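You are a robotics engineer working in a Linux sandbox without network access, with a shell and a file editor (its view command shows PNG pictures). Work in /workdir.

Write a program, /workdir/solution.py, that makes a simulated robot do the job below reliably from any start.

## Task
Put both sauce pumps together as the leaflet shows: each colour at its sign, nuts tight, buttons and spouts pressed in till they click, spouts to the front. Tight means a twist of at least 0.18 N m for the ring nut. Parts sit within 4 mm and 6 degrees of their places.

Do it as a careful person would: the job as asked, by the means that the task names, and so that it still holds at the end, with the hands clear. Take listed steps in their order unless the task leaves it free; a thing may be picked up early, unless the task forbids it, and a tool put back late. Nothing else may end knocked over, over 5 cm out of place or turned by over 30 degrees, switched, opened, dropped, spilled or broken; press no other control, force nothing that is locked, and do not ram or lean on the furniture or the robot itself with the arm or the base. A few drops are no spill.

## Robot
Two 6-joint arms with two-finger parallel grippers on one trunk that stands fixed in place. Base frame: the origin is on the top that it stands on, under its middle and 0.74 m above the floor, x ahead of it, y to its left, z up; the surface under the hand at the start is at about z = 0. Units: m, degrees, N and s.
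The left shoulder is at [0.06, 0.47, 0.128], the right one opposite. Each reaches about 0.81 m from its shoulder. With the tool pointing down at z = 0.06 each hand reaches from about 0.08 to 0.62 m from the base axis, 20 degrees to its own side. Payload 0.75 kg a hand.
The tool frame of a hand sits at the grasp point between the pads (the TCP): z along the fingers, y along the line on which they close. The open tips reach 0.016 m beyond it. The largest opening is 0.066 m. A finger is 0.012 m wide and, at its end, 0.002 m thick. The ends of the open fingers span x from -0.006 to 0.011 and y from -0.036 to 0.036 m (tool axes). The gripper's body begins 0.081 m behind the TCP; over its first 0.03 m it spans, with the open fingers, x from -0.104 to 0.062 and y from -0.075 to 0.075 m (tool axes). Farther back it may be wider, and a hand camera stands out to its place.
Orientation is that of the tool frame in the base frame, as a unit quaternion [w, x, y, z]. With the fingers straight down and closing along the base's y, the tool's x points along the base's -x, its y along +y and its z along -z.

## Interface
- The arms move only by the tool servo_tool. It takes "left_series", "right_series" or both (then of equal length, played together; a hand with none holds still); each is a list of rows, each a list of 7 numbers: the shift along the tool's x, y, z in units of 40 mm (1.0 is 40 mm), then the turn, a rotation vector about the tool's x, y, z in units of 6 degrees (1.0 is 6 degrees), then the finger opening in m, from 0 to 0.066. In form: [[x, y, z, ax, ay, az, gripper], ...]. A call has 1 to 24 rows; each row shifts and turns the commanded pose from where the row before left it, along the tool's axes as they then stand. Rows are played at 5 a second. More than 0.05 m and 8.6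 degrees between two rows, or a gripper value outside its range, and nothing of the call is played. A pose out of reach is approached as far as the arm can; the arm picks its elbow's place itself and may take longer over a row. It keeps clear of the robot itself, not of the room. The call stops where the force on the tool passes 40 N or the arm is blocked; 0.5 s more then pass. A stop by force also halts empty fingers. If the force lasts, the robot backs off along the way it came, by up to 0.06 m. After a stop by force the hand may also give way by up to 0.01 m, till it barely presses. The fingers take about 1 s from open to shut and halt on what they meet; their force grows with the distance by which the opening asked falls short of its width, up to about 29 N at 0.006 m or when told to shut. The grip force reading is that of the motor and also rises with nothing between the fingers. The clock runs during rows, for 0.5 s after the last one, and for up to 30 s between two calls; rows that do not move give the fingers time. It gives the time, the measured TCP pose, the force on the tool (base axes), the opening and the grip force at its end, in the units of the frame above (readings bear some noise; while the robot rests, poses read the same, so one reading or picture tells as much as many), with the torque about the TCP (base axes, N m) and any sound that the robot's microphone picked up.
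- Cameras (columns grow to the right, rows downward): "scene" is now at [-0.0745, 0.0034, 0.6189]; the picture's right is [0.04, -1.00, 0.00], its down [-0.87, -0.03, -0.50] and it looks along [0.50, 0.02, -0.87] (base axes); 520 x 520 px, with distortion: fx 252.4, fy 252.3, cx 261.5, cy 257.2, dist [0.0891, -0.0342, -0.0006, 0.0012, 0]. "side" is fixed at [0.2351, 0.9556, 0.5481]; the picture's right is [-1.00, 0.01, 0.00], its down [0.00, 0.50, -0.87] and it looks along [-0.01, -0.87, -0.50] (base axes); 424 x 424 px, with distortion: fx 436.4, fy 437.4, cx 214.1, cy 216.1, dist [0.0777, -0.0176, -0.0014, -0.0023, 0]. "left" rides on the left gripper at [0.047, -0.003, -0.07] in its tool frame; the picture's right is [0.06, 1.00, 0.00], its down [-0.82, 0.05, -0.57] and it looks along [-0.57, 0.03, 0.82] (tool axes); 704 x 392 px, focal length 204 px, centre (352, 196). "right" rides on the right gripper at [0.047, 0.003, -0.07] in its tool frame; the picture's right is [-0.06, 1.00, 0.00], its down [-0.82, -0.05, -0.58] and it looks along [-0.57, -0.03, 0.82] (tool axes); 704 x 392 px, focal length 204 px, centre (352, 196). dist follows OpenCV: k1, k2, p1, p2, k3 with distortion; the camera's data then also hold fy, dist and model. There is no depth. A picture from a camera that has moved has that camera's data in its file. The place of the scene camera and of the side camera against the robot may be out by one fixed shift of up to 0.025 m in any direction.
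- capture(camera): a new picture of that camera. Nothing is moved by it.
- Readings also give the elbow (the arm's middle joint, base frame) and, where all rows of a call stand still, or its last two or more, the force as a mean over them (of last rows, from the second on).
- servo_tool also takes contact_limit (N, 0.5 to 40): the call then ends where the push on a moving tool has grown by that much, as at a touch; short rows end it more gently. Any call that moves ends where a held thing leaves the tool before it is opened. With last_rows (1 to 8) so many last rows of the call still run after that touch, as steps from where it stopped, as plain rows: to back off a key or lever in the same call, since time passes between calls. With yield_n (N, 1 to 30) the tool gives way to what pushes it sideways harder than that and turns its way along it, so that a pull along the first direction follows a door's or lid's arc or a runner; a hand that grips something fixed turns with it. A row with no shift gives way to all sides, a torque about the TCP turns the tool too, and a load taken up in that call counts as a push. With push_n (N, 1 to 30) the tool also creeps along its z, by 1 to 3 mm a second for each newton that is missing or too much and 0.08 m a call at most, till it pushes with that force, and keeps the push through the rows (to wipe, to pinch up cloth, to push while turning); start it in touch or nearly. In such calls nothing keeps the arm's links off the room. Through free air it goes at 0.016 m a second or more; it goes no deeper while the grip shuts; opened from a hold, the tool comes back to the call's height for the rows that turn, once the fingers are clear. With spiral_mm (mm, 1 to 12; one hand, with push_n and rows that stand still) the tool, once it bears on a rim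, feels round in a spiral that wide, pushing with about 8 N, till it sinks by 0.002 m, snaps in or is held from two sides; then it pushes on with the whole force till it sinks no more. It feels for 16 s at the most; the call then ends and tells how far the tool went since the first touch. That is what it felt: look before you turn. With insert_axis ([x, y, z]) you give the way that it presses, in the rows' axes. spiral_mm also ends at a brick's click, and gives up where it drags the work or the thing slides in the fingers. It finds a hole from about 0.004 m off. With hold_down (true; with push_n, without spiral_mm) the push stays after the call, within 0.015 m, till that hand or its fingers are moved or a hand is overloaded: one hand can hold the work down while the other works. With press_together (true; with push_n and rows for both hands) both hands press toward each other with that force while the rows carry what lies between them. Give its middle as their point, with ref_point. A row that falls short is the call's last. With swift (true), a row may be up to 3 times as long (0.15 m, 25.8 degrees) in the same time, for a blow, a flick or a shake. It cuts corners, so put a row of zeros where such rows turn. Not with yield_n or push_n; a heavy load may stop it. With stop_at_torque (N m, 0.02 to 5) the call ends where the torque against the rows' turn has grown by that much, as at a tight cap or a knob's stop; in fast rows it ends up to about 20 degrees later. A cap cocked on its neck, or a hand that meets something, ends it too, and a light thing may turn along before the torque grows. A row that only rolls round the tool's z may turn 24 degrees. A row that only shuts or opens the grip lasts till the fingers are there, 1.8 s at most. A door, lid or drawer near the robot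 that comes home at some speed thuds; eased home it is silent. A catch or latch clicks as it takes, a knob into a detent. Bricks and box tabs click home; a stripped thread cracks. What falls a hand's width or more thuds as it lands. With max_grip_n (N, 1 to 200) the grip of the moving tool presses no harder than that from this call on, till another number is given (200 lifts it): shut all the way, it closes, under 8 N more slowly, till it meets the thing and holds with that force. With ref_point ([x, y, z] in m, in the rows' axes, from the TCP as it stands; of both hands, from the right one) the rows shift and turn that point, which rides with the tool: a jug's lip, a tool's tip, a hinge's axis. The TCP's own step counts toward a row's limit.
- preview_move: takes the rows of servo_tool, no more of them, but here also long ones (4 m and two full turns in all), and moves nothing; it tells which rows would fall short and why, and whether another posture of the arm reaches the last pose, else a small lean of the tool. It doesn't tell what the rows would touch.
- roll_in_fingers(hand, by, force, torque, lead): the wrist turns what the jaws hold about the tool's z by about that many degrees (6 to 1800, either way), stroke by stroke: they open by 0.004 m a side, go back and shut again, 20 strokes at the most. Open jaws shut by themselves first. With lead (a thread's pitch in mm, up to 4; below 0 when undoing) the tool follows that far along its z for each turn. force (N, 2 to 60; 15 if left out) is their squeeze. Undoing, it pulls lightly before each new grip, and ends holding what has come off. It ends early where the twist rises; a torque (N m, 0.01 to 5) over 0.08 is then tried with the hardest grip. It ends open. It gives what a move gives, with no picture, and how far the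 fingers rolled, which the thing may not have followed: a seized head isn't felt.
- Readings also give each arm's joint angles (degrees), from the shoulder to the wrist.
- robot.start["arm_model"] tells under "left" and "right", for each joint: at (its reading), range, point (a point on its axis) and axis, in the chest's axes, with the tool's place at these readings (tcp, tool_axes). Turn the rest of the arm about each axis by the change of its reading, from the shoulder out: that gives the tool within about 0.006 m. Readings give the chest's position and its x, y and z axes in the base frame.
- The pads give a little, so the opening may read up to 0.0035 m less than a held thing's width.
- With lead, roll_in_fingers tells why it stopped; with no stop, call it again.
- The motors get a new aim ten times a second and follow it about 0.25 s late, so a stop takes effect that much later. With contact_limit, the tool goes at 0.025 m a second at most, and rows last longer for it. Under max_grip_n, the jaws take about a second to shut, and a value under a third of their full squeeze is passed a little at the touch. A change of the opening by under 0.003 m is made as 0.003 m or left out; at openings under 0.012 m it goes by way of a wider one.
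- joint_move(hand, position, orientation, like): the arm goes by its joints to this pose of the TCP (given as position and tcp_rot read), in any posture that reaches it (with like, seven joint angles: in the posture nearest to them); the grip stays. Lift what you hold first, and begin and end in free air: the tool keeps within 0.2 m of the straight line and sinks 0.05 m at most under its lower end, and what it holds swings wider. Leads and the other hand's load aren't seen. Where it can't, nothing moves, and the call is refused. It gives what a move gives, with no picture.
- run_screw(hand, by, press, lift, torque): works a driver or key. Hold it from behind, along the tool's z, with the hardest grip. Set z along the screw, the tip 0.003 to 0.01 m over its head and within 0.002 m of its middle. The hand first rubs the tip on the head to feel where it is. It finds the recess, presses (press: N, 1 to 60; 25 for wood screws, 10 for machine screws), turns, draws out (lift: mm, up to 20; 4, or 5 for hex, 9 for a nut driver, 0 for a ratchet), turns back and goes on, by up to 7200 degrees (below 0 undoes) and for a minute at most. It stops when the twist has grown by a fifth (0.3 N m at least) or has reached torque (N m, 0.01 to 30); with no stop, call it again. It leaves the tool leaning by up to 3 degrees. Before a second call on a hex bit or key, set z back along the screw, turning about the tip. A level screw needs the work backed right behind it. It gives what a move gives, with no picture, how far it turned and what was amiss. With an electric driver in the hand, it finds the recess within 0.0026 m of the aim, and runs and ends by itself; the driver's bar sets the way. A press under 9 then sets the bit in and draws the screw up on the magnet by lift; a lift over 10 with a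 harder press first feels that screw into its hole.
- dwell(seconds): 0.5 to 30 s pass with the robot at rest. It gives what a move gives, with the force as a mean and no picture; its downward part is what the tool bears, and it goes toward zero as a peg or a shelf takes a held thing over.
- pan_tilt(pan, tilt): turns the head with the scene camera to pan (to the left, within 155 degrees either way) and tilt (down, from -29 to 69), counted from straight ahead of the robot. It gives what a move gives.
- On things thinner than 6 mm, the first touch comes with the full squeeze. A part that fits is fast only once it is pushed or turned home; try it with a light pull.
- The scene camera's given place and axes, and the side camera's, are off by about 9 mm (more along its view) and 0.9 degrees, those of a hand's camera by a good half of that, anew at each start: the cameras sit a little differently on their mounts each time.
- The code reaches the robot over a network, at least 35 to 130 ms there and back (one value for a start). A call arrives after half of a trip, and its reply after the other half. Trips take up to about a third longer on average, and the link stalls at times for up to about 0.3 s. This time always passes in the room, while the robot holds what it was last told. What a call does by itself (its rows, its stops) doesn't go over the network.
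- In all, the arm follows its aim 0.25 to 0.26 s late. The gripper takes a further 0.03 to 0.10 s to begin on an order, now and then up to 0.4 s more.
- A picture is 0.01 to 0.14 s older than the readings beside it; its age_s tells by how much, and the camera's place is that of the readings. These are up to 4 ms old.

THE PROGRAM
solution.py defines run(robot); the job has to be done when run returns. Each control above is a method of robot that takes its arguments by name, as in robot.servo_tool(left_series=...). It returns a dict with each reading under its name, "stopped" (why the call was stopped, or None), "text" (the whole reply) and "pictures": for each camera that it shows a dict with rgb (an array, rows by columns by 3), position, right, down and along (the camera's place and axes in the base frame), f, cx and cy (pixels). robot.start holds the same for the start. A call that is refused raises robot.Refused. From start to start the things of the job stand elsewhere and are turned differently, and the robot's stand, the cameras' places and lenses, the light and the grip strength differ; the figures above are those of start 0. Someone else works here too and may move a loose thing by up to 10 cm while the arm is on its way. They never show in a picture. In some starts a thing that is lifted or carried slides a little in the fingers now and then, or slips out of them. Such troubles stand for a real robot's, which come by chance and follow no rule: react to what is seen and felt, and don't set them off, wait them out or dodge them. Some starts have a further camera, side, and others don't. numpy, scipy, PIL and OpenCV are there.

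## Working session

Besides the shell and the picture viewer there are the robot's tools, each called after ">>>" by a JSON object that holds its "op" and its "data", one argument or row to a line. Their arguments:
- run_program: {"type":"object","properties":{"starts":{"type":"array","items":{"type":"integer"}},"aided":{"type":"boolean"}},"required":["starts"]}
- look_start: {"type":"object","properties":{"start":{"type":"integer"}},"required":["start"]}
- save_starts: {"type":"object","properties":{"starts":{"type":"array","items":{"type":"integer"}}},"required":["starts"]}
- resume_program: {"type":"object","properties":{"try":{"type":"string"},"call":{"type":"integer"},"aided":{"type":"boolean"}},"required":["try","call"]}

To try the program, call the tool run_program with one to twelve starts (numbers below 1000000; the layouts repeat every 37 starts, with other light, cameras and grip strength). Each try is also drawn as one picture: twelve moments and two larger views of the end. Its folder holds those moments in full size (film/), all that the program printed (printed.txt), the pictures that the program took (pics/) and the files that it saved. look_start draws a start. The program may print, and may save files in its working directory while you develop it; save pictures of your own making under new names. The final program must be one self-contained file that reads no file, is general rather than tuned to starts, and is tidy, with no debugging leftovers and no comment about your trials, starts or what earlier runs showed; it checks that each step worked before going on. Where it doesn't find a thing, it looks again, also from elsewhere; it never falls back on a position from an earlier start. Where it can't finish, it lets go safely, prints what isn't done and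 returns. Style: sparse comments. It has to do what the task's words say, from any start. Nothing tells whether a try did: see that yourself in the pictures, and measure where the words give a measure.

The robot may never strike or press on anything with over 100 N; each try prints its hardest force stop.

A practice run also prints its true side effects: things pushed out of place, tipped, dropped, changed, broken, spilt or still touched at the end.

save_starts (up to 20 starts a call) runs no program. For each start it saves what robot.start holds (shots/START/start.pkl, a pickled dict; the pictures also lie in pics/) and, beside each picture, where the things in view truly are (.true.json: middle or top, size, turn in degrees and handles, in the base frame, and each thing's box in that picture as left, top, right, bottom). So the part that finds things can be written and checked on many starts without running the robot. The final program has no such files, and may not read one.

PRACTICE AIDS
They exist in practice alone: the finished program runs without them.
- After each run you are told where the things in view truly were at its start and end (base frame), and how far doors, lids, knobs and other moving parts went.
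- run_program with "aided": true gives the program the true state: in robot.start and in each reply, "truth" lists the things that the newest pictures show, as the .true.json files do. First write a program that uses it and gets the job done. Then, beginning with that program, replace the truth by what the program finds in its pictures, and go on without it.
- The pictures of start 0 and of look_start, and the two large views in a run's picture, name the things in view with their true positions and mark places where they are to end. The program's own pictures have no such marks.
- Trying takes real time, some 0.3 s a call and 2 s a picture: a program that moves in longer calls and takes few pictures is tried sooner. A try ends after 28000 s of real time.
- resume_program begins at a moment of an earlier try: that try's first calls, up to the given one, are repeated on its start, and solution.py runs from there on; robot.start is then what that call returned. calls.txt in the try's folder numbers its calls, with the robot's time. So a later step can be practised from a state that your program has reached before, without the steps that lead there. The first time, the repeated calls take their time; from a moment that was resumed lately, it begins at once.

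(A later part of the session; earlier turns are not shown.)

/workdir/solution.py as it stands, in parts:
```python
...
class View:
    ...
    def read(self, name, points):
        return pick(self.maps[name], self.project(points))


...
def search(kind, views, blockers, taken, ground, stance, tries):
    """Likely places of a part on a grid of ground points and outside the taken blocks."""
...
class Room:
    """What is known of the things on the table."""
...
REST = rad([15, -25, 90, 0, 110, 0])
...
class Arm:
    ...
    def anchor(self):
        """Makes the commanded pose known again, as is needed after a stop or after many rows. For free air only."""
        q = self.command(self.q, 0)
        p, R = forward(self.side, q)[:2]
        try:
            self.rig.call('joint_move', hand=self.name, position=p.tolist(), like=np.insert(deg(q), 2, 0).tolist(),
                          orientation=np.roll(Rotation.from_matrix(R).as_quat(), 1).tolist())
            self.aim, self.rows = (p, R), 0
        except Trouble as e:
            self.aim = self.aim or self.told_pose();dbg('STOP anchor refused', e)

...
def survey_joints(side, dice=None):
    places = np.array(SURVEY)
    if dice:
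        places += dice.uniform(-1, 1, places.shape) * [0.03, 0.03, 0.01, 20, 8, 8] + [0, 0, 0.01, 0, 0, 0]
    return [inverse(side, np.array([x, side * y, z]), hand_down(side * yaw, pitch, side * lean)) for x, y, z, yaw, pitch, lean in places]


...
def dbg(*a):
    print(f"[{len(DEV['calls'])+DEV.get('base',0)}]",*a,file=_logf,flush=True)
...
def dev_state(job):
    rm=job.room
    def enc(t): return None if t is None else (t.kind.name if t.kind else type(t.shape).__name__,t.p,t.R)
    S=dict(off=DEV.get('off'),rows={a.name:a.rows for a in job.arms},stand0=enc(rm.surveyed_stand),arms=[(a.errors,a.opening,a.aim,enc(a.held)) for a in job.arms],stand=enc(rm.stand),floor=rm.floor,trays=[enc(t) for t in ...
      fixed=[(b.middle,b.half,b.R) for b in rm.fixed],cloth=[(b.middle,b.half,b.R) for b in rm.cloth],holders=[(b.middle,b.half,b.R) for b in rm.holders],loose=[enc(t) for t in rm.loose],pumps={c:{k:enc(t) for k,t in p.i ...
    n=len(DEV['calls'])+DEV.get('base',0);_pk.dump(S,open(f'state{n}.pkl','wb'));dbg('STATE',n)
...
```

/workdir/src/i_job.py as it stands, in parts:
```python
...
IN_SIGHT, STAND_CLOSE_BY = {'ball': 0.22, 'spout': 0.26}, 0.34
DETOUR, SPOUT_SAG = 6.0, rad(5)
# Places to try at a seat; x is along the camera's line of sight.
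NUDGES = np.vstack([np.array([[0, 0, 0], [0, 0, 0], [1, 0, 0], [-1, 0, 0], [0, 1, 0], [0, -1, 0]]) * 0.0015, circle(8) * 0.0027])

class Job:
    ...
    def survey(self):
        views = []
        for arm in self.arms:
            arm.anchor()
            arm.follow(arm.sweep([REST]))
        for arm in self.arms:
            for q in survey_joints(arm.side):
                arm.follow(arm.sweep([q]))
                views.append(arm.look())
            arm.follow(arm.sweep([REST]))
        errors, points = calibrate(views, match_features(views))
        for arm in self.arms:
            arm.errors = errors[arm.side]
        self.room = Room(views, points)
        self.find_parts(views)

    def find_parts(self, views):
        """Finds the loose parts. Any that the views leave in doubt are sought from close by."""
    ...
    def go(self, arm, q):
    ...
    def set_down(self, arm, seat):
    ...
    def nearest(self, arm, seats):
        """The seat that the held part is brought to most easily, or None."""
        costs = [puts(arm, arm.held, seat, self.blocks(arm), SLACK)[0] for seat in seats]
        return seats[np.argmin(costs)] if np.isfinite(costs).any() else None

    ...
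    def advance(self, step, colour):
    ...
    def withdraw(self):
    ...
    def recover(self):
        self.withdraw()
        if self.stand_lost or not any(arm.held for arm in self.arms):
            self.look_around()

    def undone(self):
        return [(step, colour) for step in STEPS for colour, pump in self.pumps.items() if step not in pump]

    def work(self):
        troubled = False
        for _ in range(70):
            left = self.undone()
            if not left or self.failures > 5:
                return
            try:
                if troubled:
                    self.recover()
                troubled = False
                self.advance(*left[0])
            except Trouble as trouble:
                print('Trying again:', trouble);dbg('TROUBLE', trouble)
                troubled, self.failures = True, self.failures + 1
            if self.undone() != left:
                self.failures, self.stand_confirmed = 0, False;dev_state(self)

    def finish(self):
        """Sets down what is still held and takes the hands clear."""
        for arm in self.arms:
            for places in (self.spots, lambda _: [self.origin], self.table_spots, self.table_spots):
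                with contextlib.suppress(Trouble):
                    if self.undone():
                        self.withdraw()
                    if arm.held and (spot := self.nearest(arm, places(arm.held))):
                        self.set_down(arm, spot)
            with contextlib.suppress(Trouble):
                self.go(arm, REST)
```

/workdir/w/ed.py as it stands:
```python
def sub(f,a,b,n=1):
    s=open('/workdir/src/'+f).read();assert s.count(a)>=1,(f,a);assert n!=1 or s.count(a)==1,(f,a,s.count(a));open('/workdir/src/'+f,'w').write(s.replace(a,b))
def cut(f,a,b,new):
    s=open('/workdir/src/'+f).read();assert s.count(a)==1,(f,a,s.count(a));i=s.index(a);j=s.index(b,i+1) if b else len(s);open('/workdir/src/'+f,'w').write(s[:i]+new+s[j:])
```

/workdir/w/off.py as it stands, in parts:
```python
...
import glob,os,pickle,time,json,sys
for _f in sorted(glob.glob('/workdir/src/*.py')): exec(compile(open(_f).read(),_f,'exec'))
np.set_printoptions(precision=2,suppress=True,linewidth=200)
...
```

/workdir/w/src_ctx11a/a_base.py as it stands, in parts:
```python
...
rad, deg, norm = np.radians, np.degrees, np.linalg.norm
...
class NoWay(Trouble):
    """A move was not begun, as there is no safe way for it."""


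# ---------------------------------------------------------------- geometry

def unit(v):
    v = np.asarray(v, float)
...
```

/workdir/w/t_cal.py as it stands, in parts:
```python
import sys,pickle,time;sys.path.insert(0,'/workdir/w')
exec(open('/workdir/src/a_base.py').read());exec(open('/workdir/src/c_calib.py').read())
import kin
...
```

```bash
cd /workdir; cat src/e_parts.py
```

```text
# ---------------------------------------------------------------- shapes (given in mm)

def circle(n):
    a = (np.arange(n) + 0.5) * 2 * np.pi / n
    return np.c_[np.cos(a), np.sin(a), 0 * a]


def spaced(a, b, step):
    n = max(int(norm(np.subtract(b, a)) / step), 1)
    return a + np.subtract(b, a) * (np.arange(n)[:, None] + 0.5) / n


class Block:
    """A box or a cylinder that the arms keep clear of."""

    def __init__(self, middle, half, R=np.eye(3)):
        self.middle, self.half, self.R = np.array(middle, float), np.array(half, float), R

    def distance(self, points):
        d = np.abs((points - self.middle) @ self.R)
        if len(self.half) == 2:
            d = np.stack([np.hypot(d[..., 0], d[..., 1]), d[..., 2]], -1)
        d = d - self.half
        return norm(np.maximum(d, 0), axis=-1) + np.minimum(d.max(-1), 0)


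def post(x, y, radius, top, bottom=0.0):
    return Block([x, y, (top + bottom) / 2], [radius, (top - bottom) / 2])


class Solid:
    """A body of revolution; its profile runs from the bottom's middle outward, up, and into the bore."""
    round = True

    def __init__(self, profile):
        self.r, self.z = np.array(profile, float).T / 1000
        self.normals = unit(np.c_[np.diff(self.z), -np.diff(self.r)])
        self.bottom, self.height = self.z.min(), self.z.max()
        self.outside = slice(0, self.z.argmax() + 1)
        corners = np.c_[self.r, self.z][self.outside]
        rings = np.vstack([corners, *(spaced(a, b, 0.012) for a, b in zip(corners, corners[1:]) if b[1] - a[1] > 0.02)])
        self.cloud = np.vstack([circle(12 if r else 1) * r + z * UP for r, z in rings])
        self.blocks = [post(0, 0, self.r[k:k + 2].max(), self.z[k + 1], self.z[k])
                       for k in range(self.outside.stop - 1) if self.z[k + 1] > self.z[k]]

    def hides(self, points, eye):
        r, z = self.r[self.outside] - 0.0004, self.z[self.outside]
        ray = eye - points
        t = (z - points[:, 2:]) / (ray[:, 2:] + 1e-12)
        through = norm(points[:, None, :2] + t[..., None] * ray[:, None, :2], axis=2) < r
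        nearest = points + ray * np.clip(-dot(points[:, :2], ray[:, :2]) / (dot(ray[:, :2], ray[:, :2]) + 1e-12), 0, 1)[:, None]
        girth = np.minimum(*(np.interp(nearest[:, 2] + margin, z, r, 0, 0) for margin in (-0.0003, 0.0003)))
        hidden = (through & (t > 0.001) & (t < 1)).any(1) | (norm(nearest[:, :2], axis=1) < girth)
        at_mouth = np.maximum(norm(points[:, :2], axis=1), norm(points[:, :2] + t[:, -1:] * ray[:, :2], axis=1))
        return hidden & (at_mouth >= self.r[-1])

    def edges(self, eye):
        """Points and directions of the creases and outlines that show from eye."""
        found, far, bearing = [], norm(eye[:2]), np.arctan2(eye[1], eye[0])
        for k in range(1, len(self.r) - 1):
            r, z, (a, b) = self.r[k], self.z[k], self.normals[k - 1:k + 1]
            out = circle(int(8 + r * 1300))
            facing = np.c_[out @ eye - r, np.full(len(out), eye[2] - z)] @ np.c_[a, b] > 0
            out = out[facing.any(1) if a[0] * b[1] > a[1] * b[0] else facing.all(1)]
            found.append((out * r + z * UP, np.cross(UP, out), k < self.outside.stop))
            if k + 1 < self.outside.stop and b[0] > 0.5 and self.z[k + 1] - z > 0.003:
                cos = (r - b[1] * (eye[2] - z) / b[0]) / (far + 1e-9)
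                for angle in bearing + np.array([-1, 1]) * np.arccos(cos) if abs(cos) < 1 else ():
                    out = np.array([np.cos(angle), np.sin(angle), 0])
                    ends = out * r + z * UP, out * self.r[k + 1] + self.z[k + 1] * UP
                    line = spaced(*ends, 0.003)
                    found.append((line, 0 * line + unit(ends[1] - ends[0]), True))
        points, along = (np.vstack([f[i] for f in found]) for i in (0, 1))
        shown = ~(np.concatenate([np.full(len(f[0]), f[2]) for f in found]) & self.hides(points, eye))
        return points[shown], along[shown]


class Spout:
    """A bent tube on a collar, with its origin at the end of the plug below the collar and its mouth toward +x."""
    round, radius, bottom = False, 0.005, 0.0
    LINE = np.array([(u, 0, z) for u, z in [(0, 24), (0, 51), (3, 60), (13, 67), (55, 68), (68, 62), (75, 43)]]) / 1000
    COLLAR = Solid([(0, 13), (9, 13), (9, 24), (0, 24)])

    def __init__(self):
        pieces = list(zip(self.LINE, self.LINE[1:]))
        self.spine = np.vstack([spaced(a, b, 0.003) for a, b in pieces])
        self.along = unit(ndimage.gaussian_filter1d(np.gradient(self.spine, axis=0), 0.8, 0, mode='nearest'))
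        self.cloud = np.vstack([np.zeros(3), self.COLLAR.cloud, *(self.spine[::2] + d * self.radius for d in (*circle(4), UP, -UP))])
        self.blocks = [Block((a + b) / 2, [self.radius, norm(b - a) / 2 + 0.002], swing(UP, unit(b - a))) for a, b in pieces]
        self.blocks.append(post(0, 0, 0.009, 0.024))

    def hides(self, points, eye):
        ray, to = unit(eye - points)[:, None], self.spine - points[:, None]
        by_tube = ((norm(np.cross(to, ray), axis=2) < 0.85 * self.radius) & (dot(to, ray) > self.radius)).any(1)
        return by_tube | self.COLLAR.hides(points, eye)

    def edges(self, eye):
        """The tube's outline is that of a row of balls: two sides of each, or a cap where it is seen end on."""
        rays = unit(eye - self.spine)
        aside = np.cross(self.along, rays)
        out = circle(14)[:, None, :2] @ np.stack([np.cross(unit(aside), rays), unit(aside)], 1)[:, None]
        ball, k = np.nonzero((norm(aside, axis=1) < 0.5)[:, None] | (np.arange(14) % 7 == 3))
        out = out[ball, k, 0]
        points = self.spine[ball] + self.radius * out
        clear = norm(np.cross(self.spine - points[:, None], unit(eye - points)[:, None]), axis=2).min(1) > 0.96 * self.radius
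        rim, around = self.COLLAR.edges(eye)
        points, along = np.vstack([points[clear], rim]), np.vstack([np.cross(out, rays[ball])[clear], around])
        shown = ~self.hides(points, eye)
        return points[shown], along[shown]


class Stand:
    """Origin on the top plate's middle; x runs from the red sign to the yellow one, the front is at -y."""
    round = False
    HALF, HEIGHT = np.array([0.127, 0.072]), 0.1257
    NECKS = {'red': np.array([-0.06, 0.015, 0]), 'yellow': np.array([0.06, 0.015, 0])}
    TO_SOCKET = np.array([0, -0.057, 0])
    NECK = Solid([(0, 0), (20.5, 0), (20.5, 15.3), (18, 15.3), (16.2, 13.3), (16.2, 0)])
    SOCKET = Solid([(0, 0), (11, 0), (11, 13.3), (7.5, 13.3), (5.5, 11.3), (5.5, 0)])
    blocks = [Block([0, 0, -HEIGHT / 2], [*HALF, HEIGHT / 2]), *(post(x, 0.015, 0.0215, 0.0153) for x in (-0.06, 0.06)),
              *(post(x, -0.042, 0.011, 0.0133) for x in (-0.06, 0.06))]

    def hides(self, points, eye):
        low, high = np.r_[-self.HALF, -self.HEIGHT], np.r_[self.HALF, -0.001]
        a, b = ((corner - points) / (eye - points + 1e-12) for corner in (low, high))
        return np.maximum(np.minimum(a, b).max(1), 0) < np.minimum(np.maximum(a, b).min(1), 1)

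    def edges(self, eye):
        found = []
        for neck in self.NECKS.values():
            out = circle(60)
            out = out[~self.NECK.hides(out * 0.04, eye - neck)]
            found.append((neck + out * 0.04, np.cross(UP, out)))
            for solid, at in ((self.NECK, neck), (self.SOCKET, neck + self.TO_SOCKET)):
                points, along = solid.edges(eye - at)
                found.append((at + points[points[:, 2] > 0.011], along[points[:, 2] > 0.011]))
        return tuple(np.vstack([f[i] for f in found]) for i in (0, 1))


class Tray:
    HALF, FLOOR, RIM = 0.12, 0.008, 0.013
    blocks = [Block(rz(a) @ [0.1175, 0, 0.0065], [0.0025, 0.12, 0.0065], rz(a)) for a in rad([0, 90, 180, 270])]
    blocks.append(Block([0, 0, 0], [HALF, HALF, FLOOR - 0.002]))

    def edges(self, eye):
        side = spaced([self.HALF, -self.HALF, 0], [self.HALF, self.HALF, 0], 0.008)
        sides = [rz(a) for a in rad([0, 90, 180, 270])]
        return (np.vstack([side @ R.T + UP * (0.003 if eye @ R[:, 0] > self.HALF else self.RIM) for R in sides]),
                np.vstack([0 * side + R[:, 1] for R in sides]))


# A stance is the direction in a part that points down, and how far the part is off the floor.
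UPRIGHT, ON_SIDE, UPSIDE_DOWN = ((0, 0, -1), 0), ((1, 0, 0), 0), ((0.001, 0, 1), 0)


class Kind:
    """A sort of part: its shape, its finish, points inside it that show the finish, and its stances other than upright."""

    def __init__(self, name, shape, finish, marrow, *stances):
        self.name, self.shape, self.finish, self.stances = name, shape, finish, stances
        self.marrow = np.array(marrow, float) / 1000
        self.core, self.sort = self.marrow[0], name.split()[-1]

    def resting(self, stance):
        """The part's axes for each heading, and the height of its core over the floor."""
        R = swing(unit(stance[0]), -UP)
        step = 8 if not self.shape.round else 360 if abs(R[2, 2]) > 0.99 else 12
        return rz(rad(np.arange(0, 360, step))) @ R, stance[1] - ((self.shape.cloud - self.core) @ R[2]).min()


def axial(*heights):
    return [(0, 0, z) for z in heights]


PLUNGER = Solid([(0, 0), (13, 0), (13, 12), (5, 12), (5, 64), (0, 64)])
BUTTON = Solid([(0, 0), (12, 0), (12, 12), (19, 12), (19, 24), (15, 28), (0, 28)])
KINDS = {kind.name: kind for kind in [
    Kind('barrel', Solid([(0, 0), (14, 0), (16, 2), (16, 80), (19, 80), (19, 92), (13.8, 92), (13.4, 80)]),
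         'chrome', [(0, 0, 91), *(circle(6) * 16 + 91 * UP)], ((1, 0, -0.038), 0)),
    Kind('ball', Solid([(0, -8), (4, -7), (7, -4), (8, 0), (7, 4), (4, 7), (0, 8)]), 'shine', axial(0)),
    Kind('spring', Solid([(0, 0), (13, 0), (13, 50), (10.6, 50), (10.6, 0)]), 'chrome', axial(25, 10, 40), ON_SIDE),
    Kind('nut', Solid([(0, 0), (26, 0), (26, 28), (5.8, 28), (5.8, 26)]), 'black', axial(27), ON_SIDE, UPSIDE_DOWN),
    Kind('spout', Spout(), 'chrome', [(35, 0, 67.5), (0, 0, 45), (13, 0, 67), (58, 0, 68), (72, 0, 52)],
         ((0.49, 0, -1), 0.012), ((0.23, 0, -1), 0.007), ((0.03, 1, 0.08), 0), ((0.03, -1, 0.08), 0)),
    *(Kind(f'{colour} plunger', PLUNGER, colour, axial(6, 25, 40, 55), ((1, 0, 0.155), 0)) for colour in Stand.NECKS),
    *(Kind(f'{colour} button', BUTTON, colour, [(0, 0, 20), *(circle(4) * 11 + 20 * UP)],
           ((1, 0, -0.54), 0), ON_SIDE, UPSIDE_DOWN) for colour in Stand.NECKS)]}


class Thing:
    """A shape at a place."""

    def __init__(self, shape, p, R, kind=None):
        self.shape, self.p, self.R, self.kind = shape, np.array(p, float), R, kind
        self.score, self.pattern = 0.0, None

    def at(self, local):
        return self.p + np.asarray(local) @ self.R.T

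    def put(self, p, R):
        other = copy.copy(self)
        other.p, other.R = p, R
        return other

    def copy(self, shift=0.0):
        return self.put(self.p + shift, self.R)

    def seen_from(self, p, R):
        return self.put((self.p - p) @ R, R.T @ self.R)

    def carried_to(self, p, R):
        return self.put(p + R @ self.p, R @ self.R)

    def turned(self, D, pivot):
        return self.put(pivot + D @ (self.p - pivot), D @ self.R)

    @property
    def middle(self):
        return self.at((self.shape.cloud.min(0) + self.shape.cloud.max(0)) / 2)

    @property
    def blocks(self):
        return [Block(self.at(b.middle), b.half, self.R @ b.R) for b in self.shape.blocks]

    def hides(self, points, eye):
        return self.shape.hides((points - self.p) @ self.R, (eye - self.p) @ self.R)

    def edges(self, view, blockers):
        """Edge points in the room, and their directions in the picture."""
        points, along = self.shape.edges((view.C - self.p) @ self.R)
        points = self.at(points)
        shown = view.shows(points, blockers)
        points, along = points[shown], along[shown] @ self.R.T
        return points, unit(view.project(points + 1e-4 * along) - view.project(points))


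# ---------------------------------------------------------------- finding things

UNMOVED = np.zeros((1, 3))
STAND_IN_SIGHT = 0.22
SUNK = ('ball', 'spring')
# How far a fit may shift and turn a part: leaning; on the table, seen from afar and from close by; in the fingers.
ASKEW = np.r_[0.004, 0.004, 0.004, rad([6, 6, 8])]
LOOSE = np.r_[0.004, 0.004, 0.003, rad([1.5, 1.5, 8])]
STANDING = np.r_[0.002, 0.002, 0.0004, rad([0.5, 0.5, 3])]
HELD = np.r_[0.0005, 0.0007, 0.0007, rad([0.5, 1, 1.5])]


def doubled(direction):
    """The doubled angle of the normal to an edge that runs this way."""
    x, y = direction[..., 0], direction[..., 1]
    return np.stack([y * y - x * x, -2 * x * y], -1)


def watching(views, point, blockers, most=9):
    views = [v for v in views if norm(v.C - point) < 0.6 and v.shows(point[None], blockers)[0]]
    return sorted(views, key=lambda v: norm(v.C - point))[:most]


def edge_score(thing, views, blockers, shifts=UNMOVED):
    """How well the thing's edges match the pictures at each of these shifts, from 0 to 1."""
    total, count = np.zeros(len(shifts)), 40
    for v in views:
        points, along = thing.edges(v, blockers)
        total += dot(v.read('lines', points + shifts[:, None]), doubled(along)).sum(1)
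        count += len(points)
    return total / count


def ranked(values, first, last):
    return np.sort(values.reshape(len(values), -1), 1)[:, first:last].mean(1)


def ball_score(middles, views):
    """How much a ball at each of these places would stand out by its round outline, its reflections and its glint."""
    total = 0
    for v in views:
        out = circle(12) @ swing(UP, unit(middles[0] - v.C)).T
        rings = middles[:, None, None] + np.array([1.5, 3, 4.5, 6, 7, 8, 9, 10, 13])[:, None, None] / 1000 * out
        uv = v.project(rings[0, 5])
        rim = dot(v.read('lines', rings[:, 4:7]), doubled(unit(np.roll(uv, 1, 0) - np.roll(uv, -1, 0)))).max(1).mean(1)
        white, texture = v.read('white', rings), v.read('texture', rings)
        busy = ranked(texture[:, 1:4], 0, 27) - ranked(texture[:, 8], 4, 11)
        glint = ranked(white[:, :4], -6, None)
        signs = np.c_[rim, busy / 2.5, (glint - ranked(white[:, 7:], -6, -3)) / 4, (glint - 12.7) / 3]
        total += np.clip(signs, -1, 1) @ [0.55, 0.22, 0.15, 0.08]
    return total / (len(views) + 1)


def coil_score(spring, view, shifts):
    """How well the spring's outline parts a busy patch of the picture from calm surroundings, at each shift."""
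    points = spring.at(np.vstack([circle(36) * 0.0125 + z * UP for z in (0.0007, 0.0493)]))
    corners = points[cv2.convexHull(np.float32(view.project(points)), returnPoints=False)[:, 0]]
    outline = np.vstack([spaced(a, b, 0.002) for a, b in zip(corners, np.roll(corners, 1, 0))])
    uv = view.project(outline)
    out = unit(np.roll(uv, 1, 0) - np.roll(uv, -1, 0))[:, ::-1] * [-1, 1]
    out *= np.sign(dot(out, uv - uv.mean(0)))[:, None]
    uv = view.project(outline + shifts[:, None])
    busy = [np.minimum(pick(view.maps['texture'], uv + k * out) / 3.5, 1) for k in (-5, -1, 4, 7)]
    return (np.minimum(*busy[:2]) - np.mean(busy[2:], 0)).mean(1)


def coil_pattern(spring, view, shifts):
    """The light and dark of the spring's upper coils, at each shift."""
    points = np.vstack([circle(48) * 0.0118 + z * UP for z in np.arange(0.025, 0.053, 0.0007)])
    return unit(view.read('ripple', spring.at(points) + shifts[:, None]))


def close_score(thing, view, blockers, shifts=UNMOVED):
    """How well a part suits a close picture at each of these shifts."""
    if thing.kind.name == 'ball':
        return ball_score(thing.p + shifts, [view])
    if thing.kind.name != 'spring':
        return edge_score(thing, [view], blockers, shifts)
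    outline = coil_score(thing, view, shifts)
    return outline if thing.pattern is None else outline / 2 + coil_pattern(thing, view, shifts) @ thing.pattern


def seated_score(thing, view, blockers):
    """Over 1 where the picture shows a part in its seat. Balls and springs are seen from right above, down in the barrel."""
    if thing.kind.name not in SUNK:
        return edge_score(thing, [view], blockers, np.arange(-2, 3)[:, None] * UP / 1000).max() / 0.22
    height = 0.0 if thing.kind.name == 'ball' else 0.048
    rings = view.read('white', thing.p + height * UP + circle(24) * np.arange(0.0055, 0.0151, 0.0005)[:, None, None])
    if thing.kind.name == 'ball':
        return np.median(rings[0]) / np.median(rings[10]) / 1.5
    glints = (np.maximum.accumulate(rings[8:]) - rings[8:]).max(0)
    return np.median(np.abs(np.diff(rings[10:15:2], 2))) / 0.72 + glints.mean() / 0.34


def finish_score(thing, views, blockers):
    points = thing.at(thing.kind.marrow)
    values = np.concatenate([v.read(thing.kind.finish, points)[v.shows(points, blockers)] for v in views])
    return values.sum() / 255 / (len(values) + 1)


def fit(thing, views, blockers, spread, capture=(0.002, 0.001, 0.0005, 0.0005), frame=np.eye(3), pivot=None):
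    """Moves the thing onto the edges in the pictures. spread: how far it may shift and turn about the frame's axes."""
    p0, R0, x = thing.p, thing.R, np.zeros(6)
    pivot = thing.at(thing.kind.core if thing.kind else np.zeros(3)) if pivot is None else pivot
    for reach in capture:
        J, miss, weight = [np.zeros((0, 6))], [[]], [[]]
        for v in views:
            points, along = thing.edges(v, blockers)
            if len(points) < 4:
                continue
            normal = along[:, ::-1] * [-1, 1]
            sigma = max(reach * v.f / norm(pivot - v.C), 0.8)
            steps = np.arange(-np.ceil(2.5 * sigma), np.ceil(2.5 * sigma) + 0.1, 0.5)
            uv = v.project(points)[:, None] + steps[:, None] * normal[:, None]
            edges = pick(v.maps['edges'], uv)
            strength = np.sqrt(np.maximum(dot(edges, doubled(along)[:, None]), 0) * norm(edges, axis=2))
            left, middle, right = strength[:, :-2], strength[:, 1:-1], strength[:, 2:]
            appeal = (middle > left) * (middle >= right) * pick(v.free, uv[:, 1:-1]) * middle / (middle + 3)
            appeal = appeal * np.exp(-0.5 * (steps[1:-1] / sigma) ** 2)
            best = np.arange(len(points)), appeal.argmax(1)
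            a, b, c = left[best], middle[best], right[best]
            offset = steps[1:-1][best[1]] + 0.25 * (c - a) / np.maximum(2 * b - a - c, 1e-6)
            P = (points - v.C) @ v.R
            by_point = v.f / P[:, 2:] * np.c_[normal, -dot(normal, P[:, :2]) / P[:, 2]] @ v.R.T
            J.append(np.c_[by_point @ frame, np.cross(points - pivot - frame @ x[:3], by_point) @ frame] / sigma)
            miss.append(np.clip(offset, -9 * sigma, 9 * sigma) / sigma)
            weight.append((appeal[best] > 0) * (b / (b + 1.5)) ** 2)
        J, miss, weight, step = np.vstack(J), np.concatenate(miss), np.concatenate(weight), np.zeros(6)
        prior = 1 / np.asarray(spread) ** 2
        for scale in (1.5, 1.0, 0.6, 0.6):
            w = weight / (1 + ((miss - J @ step) / scale) ** 2) ** 2
            step = np.linalg.solve(J.T @ (w[:, None] * J) + np.diag(prior), J.T @ (w * miss) - prior * x)
        x = x + step
        D = turn(frame @ x[3:])
        thing.p, thing.R = pivot + frame @ x[:3] + D @ (p0 - pivot), D @ R0


def polished(thing, view, blockers, spread, frame=np.eye(3), pivot=None):
    """The thing fitted to a close picture, with its score."""
    guesses = [thing.put(thing.p, thing.R @ rz(a)) for a in rad([0] if thing.shape.round else [0, -3, 3, -6, 6])]
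    for guess in guesses:
        if thing.kind.name in SUNK:
            shifts = grid(*np.linspace(-1, 1, 7) * np.minimum(spread[:3, None], 0.0015)).reshape(-1, 3) @ frame.T
            scores = close_score(guess, view, blockers, shifts)
            guess.p = guess.p + shifts[scores > scores.max() - 0.03].mean(0)
        else:
            fit(guess, [view], blockers, spread, (0.0015, 0.001, 0.0005, 0.0003), frame, pivot)
        guess.score = close_score(guess, view, blockers)[0]
    return max(guesses, key=lambda guess: guess.score - 0.4 * norm(turn_of(guess.R @ thing.R.T)))


def best_of(guesses):
    return max(guesses, key=lambda guess: guess.score)


def displaced(a, b):
    return norm(a.at(a.kind.core) - b.at(b.kind.core)) > 0.0045 or between(a.R[:, 2], b.R[:, 2]) > 4.5


def in_fingers(sat, view, pad, across, touched=False):
    """Where a held part is now that sat in the fingers in these ways: it may have slid down or swung about the pads,
    and if it has touched something, it may have been pushed up."""
    down = unit(across * across[2] - UP)
    frame = np.c_[np.cross(across, down), across, down]
    shifts = grid([-0.001, 0, 0.001], [0], np.arange(-0.009 if touched else -0.001, 0.024, 0.001)).reshape(-1, 3)
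    guesses, per_metre, per_degree = [], *{'spring': (3, 0.012), 'spout': (3, 0.004)}.get(sat[0].kind.name, (2, 0.003))
    for angle in np.arange(-36, 37, 3):
        swung = sat[0].turned(turn(across * rad(angle)), pad)
        doubt = np.abs(shifts) @ [15, 0, per_metre] + per_degree * abs(angle) + (angle != 0) * (0.02 if touched else 0.1)
        scores = close_score(swung, view, [], shifts @ frame.T) - doubt
        guesses.append((scores.max(), doubt[scores.argmax()], swung.copy(frame @ shifts[scores.argmax()])))
    stays = [polished(thing, view, [], HELD * [1, 1, 0.1, 1, 1, 1], frame, pad) for thing in sat]
    best = best_of(stays)
    bar = best.score + 0.03
    for _, doubt, guess in sorted(guesses, key=lambda guess: -guess[0])[:3]:
        guess = polished(guess, view, [], HELD, frame, pad)
        if guess.score - doubt > bar and all(displaced(guess, stay) for stay in stays):
            best, bar = guess, guess.score - doubt
    return best


def grid(xs, ys, zs):
    return np.stack(np.meshgrid(xs, ys, zs, indexing='ij'), -1)


def flat_shifts(reach):
    return grid(*[np.arange(-reach, reach + 1e-4, 0.0015)] * 2, [0]).reshape(-1, 3)


def finish_map(views, finish, points, blockers):
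    """How much of a finish the pictures agree on at these points, and how many of them show each point."""
    flat = points.reshape(-1, 3)
    total, count = np.zeros((2, len(flat)))
    for v in views:
        near = np.flatnonzero(norm(flat - v.C, axis=1) < 0.55)
        near = near[v.shows(flat[near], blockers)]
        total[near] += v.read(finish, flat[near]) / 255
        count[near] += 1
    return (total / (count + 0.7)).reshape(points.shape[:-1]), count.reshape(points.shape[:-1])


def find_stand(views):
    points = grid(np.arange(0.03, 0.55, 0.004), np.arange(-0.4, 0.4, 0.004), [Stand.HEIGHT])[:, :, 0]
    radius = np.hypot(*np.mgrid[-13:14, -13:14]) * 0.004
    ring, beyond = (radius > 0.026) & (radius < 0.038), (radius > 0.043) & (radius < 0.052) | (radius < 0.014)
    best = {}
    for colour in Stand.NECKS:
        match = cv2.filter2D(finish_map(views, colour, points, [])[0], -1, ring / ring.sum() - beyond / beyond.sum())
        peaks = match == ndimage.maximum_filter(match, 9)
        best[colour] = sorted(zip(match[peaks], map(tuple, points[peaks])), reverse=True)[:5]
    pairs = [(min(a, b), np.array(red), np.array(yellow)) for a, red in best['red'] for b, yellow in best['yellow']
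             if abs(norm(np.subtract(red, yellow)) - 0.12) < 0.012]
    score, red, yellow = max(pairs, key=lambda pair: pair[0], default=(0, 0, 0))
    if score < STAND_IN_SIGHT:
        raise Trouble('the stand is not in sight')
    R = rz(np.arctan2(*(yellow - red)[1::-1]))
    stand = Thing(Stand(), red - R @ Stand.NECKS['red'], R)
    fit(stand, [v for v in views if v.C[2] > 0.2], [], [0.005] * 3 + [0.005, 0.005, 0.05], (0.003, 0.002, 0.001, 0.0005, 0.0005))
    stand.score = score
    return stand


def settle(kind, seed, views, blockers, stance):
    """The best way for a part to rest with its core near the seed."""
    span = np.arange(-0.009, 0.01, 0.002 if kind.name == 'ball' else 0.003)
    headings, tried = kind.resting(stance)[0], []
    for R in headings:
        shifts = lengthwise(kind, R, np.arange(-0.024, 0.025, 0.003) if len(headings) > 1 else span, span, [0])
        thing = Thing(kind.shape, seed - R @ kind.core, R, kind)
        tried.append(shifted(thing, views if kind.name == 'ball' else views[:5], blockers, shifts))
    return max(tried, key=lambda thing: thing.score * (0.1 + finish_score(thing, views, blockers)))


def lengthwise(kind, R, *spans):
    heading = R[:, 2 if kind.shape.round else 0]
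    return grid(*spans).reshape(-1, 3) @ rz(np.arctan2(heading[1], heading[0])).T


def refined(thing, views, blockers, spread=LOOSE):
    thing = thing.copy()
    if thing.kind.name == 'ball':
        shifts = grid(*[np.arange(-0.002, 0.0021, 0.0005)] * 2, [-0.001, 0, 0.001]).reshape(-1, 3)
        scores = ball_score(thing.p + shifts, views)
        thing.p, thing.score = thing.p + shifts[scores > scores.max() - 0.03].mean(0), scores.max()
    else:
        fit(thing, views, blockers, spread, (0.003, 0.002) * (spread is ASKEW) + (0.002, 0.001, 0.0005, 0.0005))
        thing.score = edge_score(thing, views, blockers)[0] * np.sqrt(finish_score(thing, views, blockers))
    return thing


def shifted(thing, views, blockers, shifts):
    """The thing at that one of the shifts where it suits the pictures best."""
    scores = ball_score(thing.p + shifts, views) if thing.kind is KINDS['ball'] else edge_score(thing, views, blockers, shifts)
    best = thing.copy(shifts[scores.argmax()])
    best.score = scores.max()
    return best


def reconsidered(thing, views, blockers):
    """The best of a part's places, as it may perch on something, or have been fitted end for end or somewhat along itself."""
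    if not (thing.shape.round and upright(thing)):
        shifts = lengthwise(thing.kind, thing.R, np.arange(-0.012, 0.0121, 0.0015), *[[-0.0015, 0, 0.0015]] * 2)
        guesses = [shifted(thing.turned(rz(angle), thing.middle), views, blockers, shifts) for angle in rad([-3, 3, 177, 183])]
        thing = best_of([thing] + [refined(guess, views, blockers) for guess in guesses])
    if thing.kind.name == 'ball':
        shifts = grid(*[np.arange(-0.012, 0.0121, 0.002)] * 2, [0.003, 0.006, 0.009, 0.011]).reshape(-1, 3)
        perched = refined(shifted(thing, views, blockers, shifts), views, blockers)
    else:
        shifts, perched = grid(*[np.arange(-0.006, 0.0061, 0.0015)] * 2, [-0.004, 0.002]).reshape(-1, 3), thing
        for _ in range(1 if upright(thing) else 2):
            leaning = [shifted(perched.turned(turn(axis * rad(9)), thing.middle), views, blockers, shifts) for axis in circle(8)]
            perched = best_of(refined(guess, views, blockers, ASKEW) for guess in (perched, best_of(leaning)))
    perched.score -= 0.04
    return best_of([thing, perched])


def search(kind, views, blockers, taken, ground, stance, tries):
    """Likely places of a part on a grid of ground points and outside the taken blocks."""
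    points = ground + kind.resting(stance)[1] * UP
    share = finish_map(views, kind.finish, points, blockers)[0]
    size = {'ball': 0.8, 'nut': 0.5, 'barrel': 3.5}.get(kind.name, 1.5)
    share = blur(share, size) - 0.8 * blur(share, 1.5 * size + 2)
    peaks = (share == ndimage.maximum_filter(share, 5)) & (share > 0.02)
    seeds = points[peaks][np.argsort(-share[peaks])]
    found = []
    for seed in seeds[gap(seeds, taken) > 0.002][:tries]:
        near = watching(views, seed, blockers)
        if near:
            thing = refined(settle(kind, seed, near, blockers, stance), near, blockers)
            found.append(reconsidered(thing, near, blockers) if thing.score > 0.15 else thing)
    return [thing for thing in found if gap(thing.at(kind.marrow), taken).min() > 0.002]


def upright(thing):
    return thing.R[2, 2] > 0.7


def lying(thing):
    return abs(thing.R[2, 2]) < 0.7


def gap(points, blocks):
    return np.min([b.distance(points) for b in blocks] + [np.ones(points.shape[:-1])], 0)
```

```bash
cd /workdir; cp -r src w/src_ctx12a; cat src/c_calib.py; tail -40 runs/039_start38/dbg.txt | cut -c1-170
```

```text
# ---------------------------------------------------------------- pictures and calibration

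CAMERA = np.array([0.047, 0.0, -0.07])
CAMERA_AXES = {1: turn(rad([-28.1, -26.45, 83.65])), -1: turn(rad([-26.9, -28.55, 90.2]))}
# Corners of a finger's two sections: x, distance outward from the pad, z.
FINGER = [np.array([[-2, 0, 16.5], [10, 0, 16.5], [-2, 2, 16.5], [10, 2, 16.5],
                    [-19, 7, -38], [22, 7, -38], [-19, 24, -38], [22, 24, -38]]) / 1000,
          np.array([[-19, 7, -38], [22, 7, -38], [-19, 24, -38], [22, 24, -38], [30, 9, -47], [30, 31, -47],
                    [32, 60, -58], [-25, 60, -58], [-25, 8, -58], [36, 8, -58]]) / 1000]


def packed(image):
    """Fixed-point form of an image, which pick reads back."""
    return np.int16(np.clip(256 * image, -32000, 32000))


def pick(image, uv):
    """The image's values at pixel positions of any shape."""
    flat = uv.reshape(-1, 2).astype(np.float32)
    grid = np.resize(flat, (-(-len(flat) // 512), 512, 2)) if len(flat) else np.zeros((1, 1, 2), np.float32)
    values = cv2.remap(image, grid, None, cv2.INTER_LINEAR).reshape(-1, *image.shape[2:])[:len(flat)]
    return values.reshape(uv.shape[:-1] + image.shape[2:]) / np.float32(256 if image.dtype == np.int16 else 1)


def blur(image, sigma):
    return cv2.GaussianBlur(image, (0, 0), sigma)


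class View:
    """A hand camera's picture with the place from which it was taken."""

    def __init__(self, picture, side, q, opening, errors):
        self.rgb = np.ascontiguousarray(picture['rgb'], np.uint8)
        self.side, self.q, self.opening = side, q, opening
        self.f = float(picture['f'])
        self.centre = np.array([picture['cx'] - 0.5, picture['cy'] - 0.5])
        self.place(errors)

    def placed(self, errors):
        """True camera and tool poses, given the errors of the joints' zeros, the camera's mount and the arm's foot."""
        p, R = forward(self.side, self.q + errors[:6])[:2]
        p, mount = p + errors[12:], CAMERA - [0, 0.003 * self.side, 0] + errors[6:9]
        return p + R @ mount, R @ CAMERA_AXES[self.side] @ turn(errors[9:12]), (p, R)

    def place(self, errors):
        self.C, self.R, self.hand = self.placed(errors)
        self.free = self.free_mask(2)

    def project(self, points):
        P = (points - self.C) @ self.R
        return self.f * P[..., :2] / np.maximum(P[..., 2:], 0.004) + self.centre

    def shows(self, points, blockers):
        shown = (pick(self.free, self.project(points)) > 0) & ((points - self.C) @ self.R[:, 2] > 0.02)
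        for thing in blockers:
            shown[shown] = ~thing.hides(points[shown], self.C)
        return shown

    def free_mask(self, margin):
        """1 where the picture shows the room and not the hand's own fingers."""
        mask = np.ones(self.rgb.shape[:2], np.uint8)
        for sign, corners in itertools.product((-1, 1), FINGER):
            corners = (corners + [0, self.opening / 2, 0]) * [1, sign, 1]
            uv = self.project(self.hand[0] + corners @ self.hand[1].T)
            cv2.fillConvexPoly(mask, cv2.convexHull(np.round(uv).astype(np.int32)), 0)
        mask[[0, -1]] = mask[:, [0, -1]] = 0
        return cv2.erode(mask, np.ones((2 * margin + 1,) * 2, np.uint8))

    def maps(self):
        """Edges (their direction as a doubled angle, their strength against the grain), brightness, texture, ripple,
        and how well each pixel suits each finish, from 0 to 255."""
        tone = blur(np.sqrt(self.rgb.astype(np.float32) + 4), 0.6)
        gx, gy = (cv2.Scharr(tone, -1, *d, scale=1 / 32) for d in ((1, 0), (0, 1)))
        xx, yy, xy = (gx * gx).sum(2), (gy * gy).sum(2), (gx * gy).sum(2)
        grain = np.float32(0.015 + 4 * np.median(xx + yy))
        edges, power = np.dstack([xx - yy, 2 * xy]) / grain, (xx + yy)[..., None] / grain
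        white, texture = blur(tone.min(2), 0.6), np.log1p(blur(power, 0.8))
        rgb = blur(self.rgb.astype(np.float32), 0.8) + 4
        fingers = rgb[self.free == 0][::7]
        r, g, b = np.moveaxis(rgb / np.median(fingers / fingers[:, 1:2], 0).astype(np.float32), 2, 0)
        light, chrome = (r + g + b) / 3, ramp(blur(texture, 1.2), 0.5, 2.4)
        glint = cv2.dilate(white, np.ones((3, 3))) - cv2.medianBlur(np.uint8(15 * white), 21) / np.float32(15)
        finishes = {'red': ramp(r / np.maximum(g, b), 1.45, 1.9),
                    'yellow': ramp(g / b, 1.6, 2.0) * ramp(g / r, 0.55, 0.68),
                    'wood': ramp(r / b, 1.12, 1.25) * ramp(b / g, 0.5, 0.6) * ramp(g / b, 1.0, 1.08),
                    'black': ramp(cv2.medianBlur(np.uint8(np.minimum(light, 255)), 25) / light, 1.3, 2.5),
                    'chrome': chrome, 'shine': chrome * ramp(blur(glint, 1.2), 0.5, 3)}
        ripple = white - blur(white, 2.5)
        return {'edges': packed(edges / np.sqrt(power + 1e-6)), 'lines': packed(blur(edges / (power + 1), 0.8)),
                'white': packed(white), 'texture': packed(texture), 'ripple': packed(ripple / np.sqrt(blur(ripple ** 2, 3) + 0.1)),
                **{finish: np.uint8(255 * share) for finish, share in finishes.items()}}

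    def read(self, name, points):
        return pick(self.maps[name], self.project(points))


def ramp(x, low, high):
    return np.clip((x - low) / (high - low), 0, 1)


def match_features(views):
    """Pixel pairs that show the same spot: view numbers a, b and the pixels in each."""
    sift = cv2.SIFT_create(1500, contrastThreshold=0.012)
    found = []
    for v in views:
        keys, d = sift.detectAndCompute(cv2.cvtColor(v.rgb, cv2.COLOR_RGB2GRAY), v.free_mask(14))
        d = np.zeros((0, 128), np.float32) if d is None else d
        found.append((np.array([k.pt for k in keys]).reshape(-1, 2) - 0.25,
                      np.sqrt(d / (d.sum(1, keepdims=True) + 1e-6))))
    pairs = []
    for a, b in itertools.combinations(range(len(views)), 2):
        (ua, da), (ub, db) = found[a], found[b]
        if min(len(ua), len(ub)) < 10:
            continue
        alike = da @ db.T
        own, best = np.arange(len(ua)), alike.argmax(1)
        first, mutual = alike[own, best], alike.argmax(0)[best] == own
        alike[own, best] = 0
        keep = mutual & (1 - first < 0.75 ** 2 * (1 - alike.max(1)))
        if keep.sum() >= 6:
            pairs.append(np.c_[np.tile([a, b], (keep.sum(), 1)), ua[keep], ub[best[keep]]])
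    if not pairs:
        raise Trouble('the pictures have nothing in common')
    pairs = np.vstack(pairs)
    return pairs[:, 0].astype(int), pairs[:, 1].astype(int), pairs[:, 2:4], pairs[:, 4:]


ERROR_SPREAD = np.r_[rad([1, 0.6, 0.6, 3, 3, 3]), 0.006, 0.003, 0.007, rad([0.4] * 3), 0.003, 0.003, 0.002]
READING_NOISE = np.r_[[0.0002] * 3, rad([0.035] * 3)]


def calibrate(views, pairs):
    """Fits both arms' errors so that the rays of matched pixels meet.

    Places the views and returns the errors by side and the points that were seen."""
    ia, ib, ua, ub = pairs
    n, m, f = len(views), len(ERROR_SPREAD), views[0].f
    la, lb = (unit(np.c_[(u - views[0].centre) / f, np.ones(len(u))]) for u in (ua, ub))
    errors, noise = np.zeros((2, m)), np.zeros((n, 6))
    prior = 1 / np.r_[np.tile(ERROR_SPREAD, 2), np.tile(READING_NOISE, n)] ** 2
    columns = np.c_[ia[:, None] * 6 + np.arange(6), ib[:, None] * 6 + np.arange(6)]
    crowd = np.bincount(ia * n + ib)[ia * n + ib]
    chain = np.c_[np.zeros((6 * n, 2 * m)), np.eye(6 * n)]
    for rounds, scale in enumerate(np.r_[np.geomspace(25, 0.6, 16), [0.5] * 8]):
        for i, v in enumerate(views):
            k = int(v.side < 0)
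            C, R, _ = v.placed(errors[k])
            for j in range(m if rounds % 6 == 0 else 0):
                C1, R1, _ = v.placed(errors[k] + 1e-5 * np.eye(m)[j])
                chain[6 * i:6 * i + 6, m * k + j] = np.r_[C1 - C, turn_of(R1 @ R.T)] / 1e-5
            v.C, v.R = C + noise[i, :3], turn(noise[i, 3:]) @ R
        Cs, Rs = np.array([v.C for v in views]), np.array([v.R for v in views])
        a, b = np.einsum('nij,nj->ni', Rs[ia], la), np.einsum('nij,nj->ni', Rs[ib], lb)
        t, ab = Cs[ib] - Cs[ia], np.cross(a, b)
        bt, ta = np.cross(b, t), np.cross(t, a)
        spread = np.sqrt(dot(bt, bt) * la[:, 2] ** 2 + dot(ta, ta) * lb[:, 2] ** 2) / f + 1e-9
        miss, sine2 = dot(t, ab) / spread, dot(ab, ab) + 1e-9
        far_a, far_b = -dot(bt, ab) / sine2, dot(ta, ab) / sine2
        valid = (far_a > 0.06) & (far_b > 0.06) & (norm(t, axis=1) > 0.03)
        weight = valid / (1 + (miss / scale) ** 2) ** 2 / scale ** 2 / (1 + crowd / 100)
        by_t = ab - t * (dot(t, ab) / np.maximum(dot(t, t), 1e-9))[:, None]
        J = np.c_[-by_t, np.cross(a, bt), by_t, np.cross(b, ta)] / spread[:, None]
        J = sparse.csr_matrix((J.ravel(), columns.ravel(), np.arange(len(J) + 1) * 12), (len(J), 6 * n))
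        H = chain.T @ (J.T @ sparse.diags(weight) @ J).toarray() @ chain + np.diag(prior)
        x = np.r_[errors.ravel(), noise.ravel()]
        x = x - np.linalg.solve(H, chain.T @ (J.T @ (weight * miss)) + prior * x)
        errors, noise = x[:2 * m].reshape(2, m), x[2 * m:].reshape(n, 6)
    for v in views:
        v.place(errors[int(v.side < 0)])
    good = valid & (np.abs(miss) < 0.7) & (sine2 > 0.03)
    points = (Cs[ia] + a * far_a[:, None] + Cs[ib] + b * far_b[:, None])[good] / 2
    return {1: errors[0], -1: errors[1]}, points


[295]   BLOCKED
[297]   in hand MOVED [ 3.79 -0.09 -2.12] [-0.  6. -0.] score 0.51 width 24.8 ERR -0,1,-1 t2/8
[299]   hone [-0.02  0.12 -0.72] lean 2.2
[300]   in hand [ 3.78 -0.08 -2.12] [-0.  6. -0.] score 0.47 width 24.8 ERR -0,1,-0 t2/8
[302]   sunk [  0.01   0.85 -11.24] [-1.7 -3.7 -3.5]
[303]   down [-0.17  0.16 -1.93] [ -3.9 -11.3  -9.1]
[307]   stand moved [-1.92  1.3  -0.12] 0.0 score 0.46 n 105
[307]   seated spring 1.84
[307]    T pump spring [207.  17.  96.] tilt 0 dyaw 150 stand [269.  26.  71.] 174.0
[307] STATE 307
[307] STEP plunger red 0.4 [0.4, 0.1]
[307] take right red plunger tilt 9 [ 0.32 -0.26  0.01] 
[309]   relocate [-0.17 -0.56 -0.03] score 0.52
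[312]   miss [-0.04 -0.55 -1.14] width 8.5 ERR -2,-2,1 t1/0
[315]   in hand [-0.25  0.09  0.04] [-0.05 -0.53  0.02] score 0.44 width 8.5 ERR -2,-2,1 t1/0
[316] FORCED DROP red plunger [ 0.38 -0.08  0.16]
[317]   EXTRA {'heard': 'thud'}
[318] TROUBLE forced
[395] LOOKED 33 {} but76 but72 plu54(t100 [ 334. -105.   14.] ERR -3,-0,-1 t100/99) plu62 nut61 nut53 spo56 spo46
[395] DETOUR? inf inf
[395] STEP plunger red inf [inf, 0.1]
[395] TROUBLE there is no way to bring the red plunger
[467] LOOKED 32 {} but74 but72 plu52(t100 [ 334. -105.   15.] ERR -4,-0,-1 t100/99) plu61 nut61 nut50 spo55 spo50
[467] DETOUR? inf inf
[467] STEP plunger red inf [inf, 0.1]
[467] TROUBLE there is no way to bring the red plunger
[544] LOOKED 34 {} but74 but73 plu53(t99 [ 334. -106.   15.] ERR -3,-1,-1 t99/99) plu63 nut60 nut53 spo56 spo49
[544] DETOUR? inf inf
[544] STEP plunger red inf [inf, 0.1]
[544] TROUBLE there is no way to bring the red plunger
[619] LOOKED 32 {} but75 but74 plu51(t99 [ 334. -105.   14.] ERR -3,-0,-1 t99/99) plu61 nut60 nut53 spo55 spo45
[619] DETOUR? inf inf
[619] STEP plunger red inf [inf, 0.1]
[619] TROUBLE there is no way to bring the red plunger
[695] LOOKED 34 {} but64 but73 plu54(t100 [ 334. -106.   15.] ERR -3,-1,-1 t100/99) plu58 nut53 nut52 spo53 spo47
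[695] DETOUR? inf inf
[695] STEP plunger red inf [inf, 0.1]
[695] TROUBLE there is no way to bring the red plunger
[700] DONE 1371.5 [('plunger', 'red'), ('plunger', 'yellow'), ('nut', 'red'), ('nut', 'yellow'), ('twist', 'red'), ('twist', 'yellow'), ('button', 'red'), ('button', 'yel
[700] MEM 398 CPU 424
```

```bash
cd /workdir; python3 - <<'X'
exec(open('/workdir/w/ed.py').read())
print(open('/workdir/w/ed.py').read())
f='i_job.py'
X
cat > w/final.py <<'X'
# final.py [out]: src -> tidy single file
import re,glob,sys,ast
t=''.join(open(f).read() for f in sorted(glob.glob('/workdir/src/*.py')))
out=[]
for line in t.split('\n'):
    s=line.strip()
    if re.match(r'(dbg|show|dev_\w+)\(',s): continue
    line=re.split(r';(?:dbg|show|dev_\w+)\(',line)[0]
    line=line.replace('except Trouble as e:','except Trouble:')
    line=re.sub(r'^(\s+)miss = arm\.hone',r'\1arm.hone',line)
    out.append(line)
t='\n'.join(out).rstrip()+'\n'
assert not re.search(r'\b(dbg|show|dev_\w+)\(',t)
ast.parse(t)
open(sys.argv[1] if len(sys.argv)>1 else '/workdir/solution.py','w').write(t)
print(len(t.split('\n')),'lines',len(t),'bytes; longest',max(map(len,t.split('\n'))))
X
python3 -c "import pyflakes" 2>&1
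```

```text
def sub(f,a,b,n=1):
    s=open('/workdir/src/'+f).read();assert s.count(a)>=1,(f,a);assert n!=1 or s.count(a)==1,(f,a,s.count(a));open('/workdir/src/'+f,'w').write(s.replace(a,b))
def cut(f,a,b,new):
    s=open('/workdir/src/'+f).read();assert s.count(a)==1,(f,a,s.count(a));i=s.index(a);j=s.index(b,i+1) if b else len(s);open('/workdir/src/'+f,'w').write(s[:i]+new+s[j:])

Traceback (most recent call last):
  File "<string>", line 1, in <module>
    import pyflakes
ModuleNotFoundError: No module named 'pyflakes'
```

```bash
cd /workdir; python3 - <<'X'
exec(open('/workdir/w/ed.py').read())
f='i_job.py'
sub(f,"""            for q in survey_joints(arm.side):
                arm.follow""","""            for q in survey_joints(arm.side, self.failures and self.rig.dice):
                if np.isnan(q).any():
                    continue
                arm.follow""")
sub(f,"""        self.room = Room(views, points)
        self.find_parts(views)
""","""        self.room, self.failures = Room(views, points), 0
        self.find_parts(views)
""")
cut(f,"    def work(self):","    def finish(self):",'''    def work(self):
        troubled = False
        for _ in range(ROUNDS):
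            left = self.undone()
            if not left or self.failures > PATIENCE:
                return
            try:
                if not self.room:
                    self.survey()
                elif troubled:
                    self.recover()
                troubled = False
                self.advance(*left[0])
            except MISHAPS as trouble:
                print('Trying again:', trouble);dbg('TROUBLE', trouble, '' if isinstance(trouble, Trouble) else _tb.format_exc())
                troubled, self.failures = True, self.failures + 1
            if self.undone() != left:
                self.failures, self.stand_confirmed = 0, False;dev_state(self)

''')
cut(f,"    def finish(self):",None,'''    def finish(self):
        """Sets down what is still held and takes the hands clear."""
        for arm in self.arms if self.room else ():
            for places in (self.spots, lambda _: [self.origin], self.table_spots, self.table_spots):
                with contextlib.suppress(*MISHAPS):
                    if self.undone():
                        self.withdraw()
                    if arm.held and (spot := self.nearest(arm, places(arm.held))):
                        self.set_down(arm, spot)
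            with contextlib.suppress(*MISHAPS):
                self.go(arm, REST)


def run(robot):
    job = Job(robot)
    job.work()
    job.finish()
    left = ', '.join(f'{step} of the {colour} pump' for step, colour in job.undone())
    print(f'Not done: {left}.' if left else 'Both pumps are put together.')


''')
sub(f,"DETOUR, SPOUT_SAG = 6.0, rad(5)\n","DETOUR, SPOUT_SAG = 6.0, rad(5)\nROUNDS, PATIENCE = 70, 7\n")
sub('a_base.py','''    """A move was not begun, as there is no safe way for it."""

''','''    """A move was not begun, as there is no safe way for it."""


MISHAPS = (Trouble, ValueError, LookupError, cv2.error)

''')
X
python3 w/final.py; python3 - <<'X'
import ast,sys
t=open('/workdir/solution.py').read();m=ast.parse(t)
for fn in ast.walk(m):
    if isinstance(fn,ast.FunctionDef):
        st={n.id for n in ast.walk(fn) if isinstance(n,ast.Name) and isinstance(n.ctx,ast.Store)}
        ld={n.id for n in ast.walk(fn) if isinstance(n,ast.Name) and isinstance(n.ctx,ast.Load)}
        u=st-ld-{'_'}
        if u: print(fn.name,u)
import re,collections
names=collections.Counter(re.findall(r'[A-Za-z_]\w*',t))
print([n for n,c in names.items() if c==1 and re.search(r'(def |class |^|, )'+n+r'\b.*(=|\()',t,re.M) and (n.isupper() or 'def '+n in t)])
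X
```

```text
2031 lines 101873 bytes; longest 138
clearances {'low', 'high'}
['wrap', 'map', 'run']
```

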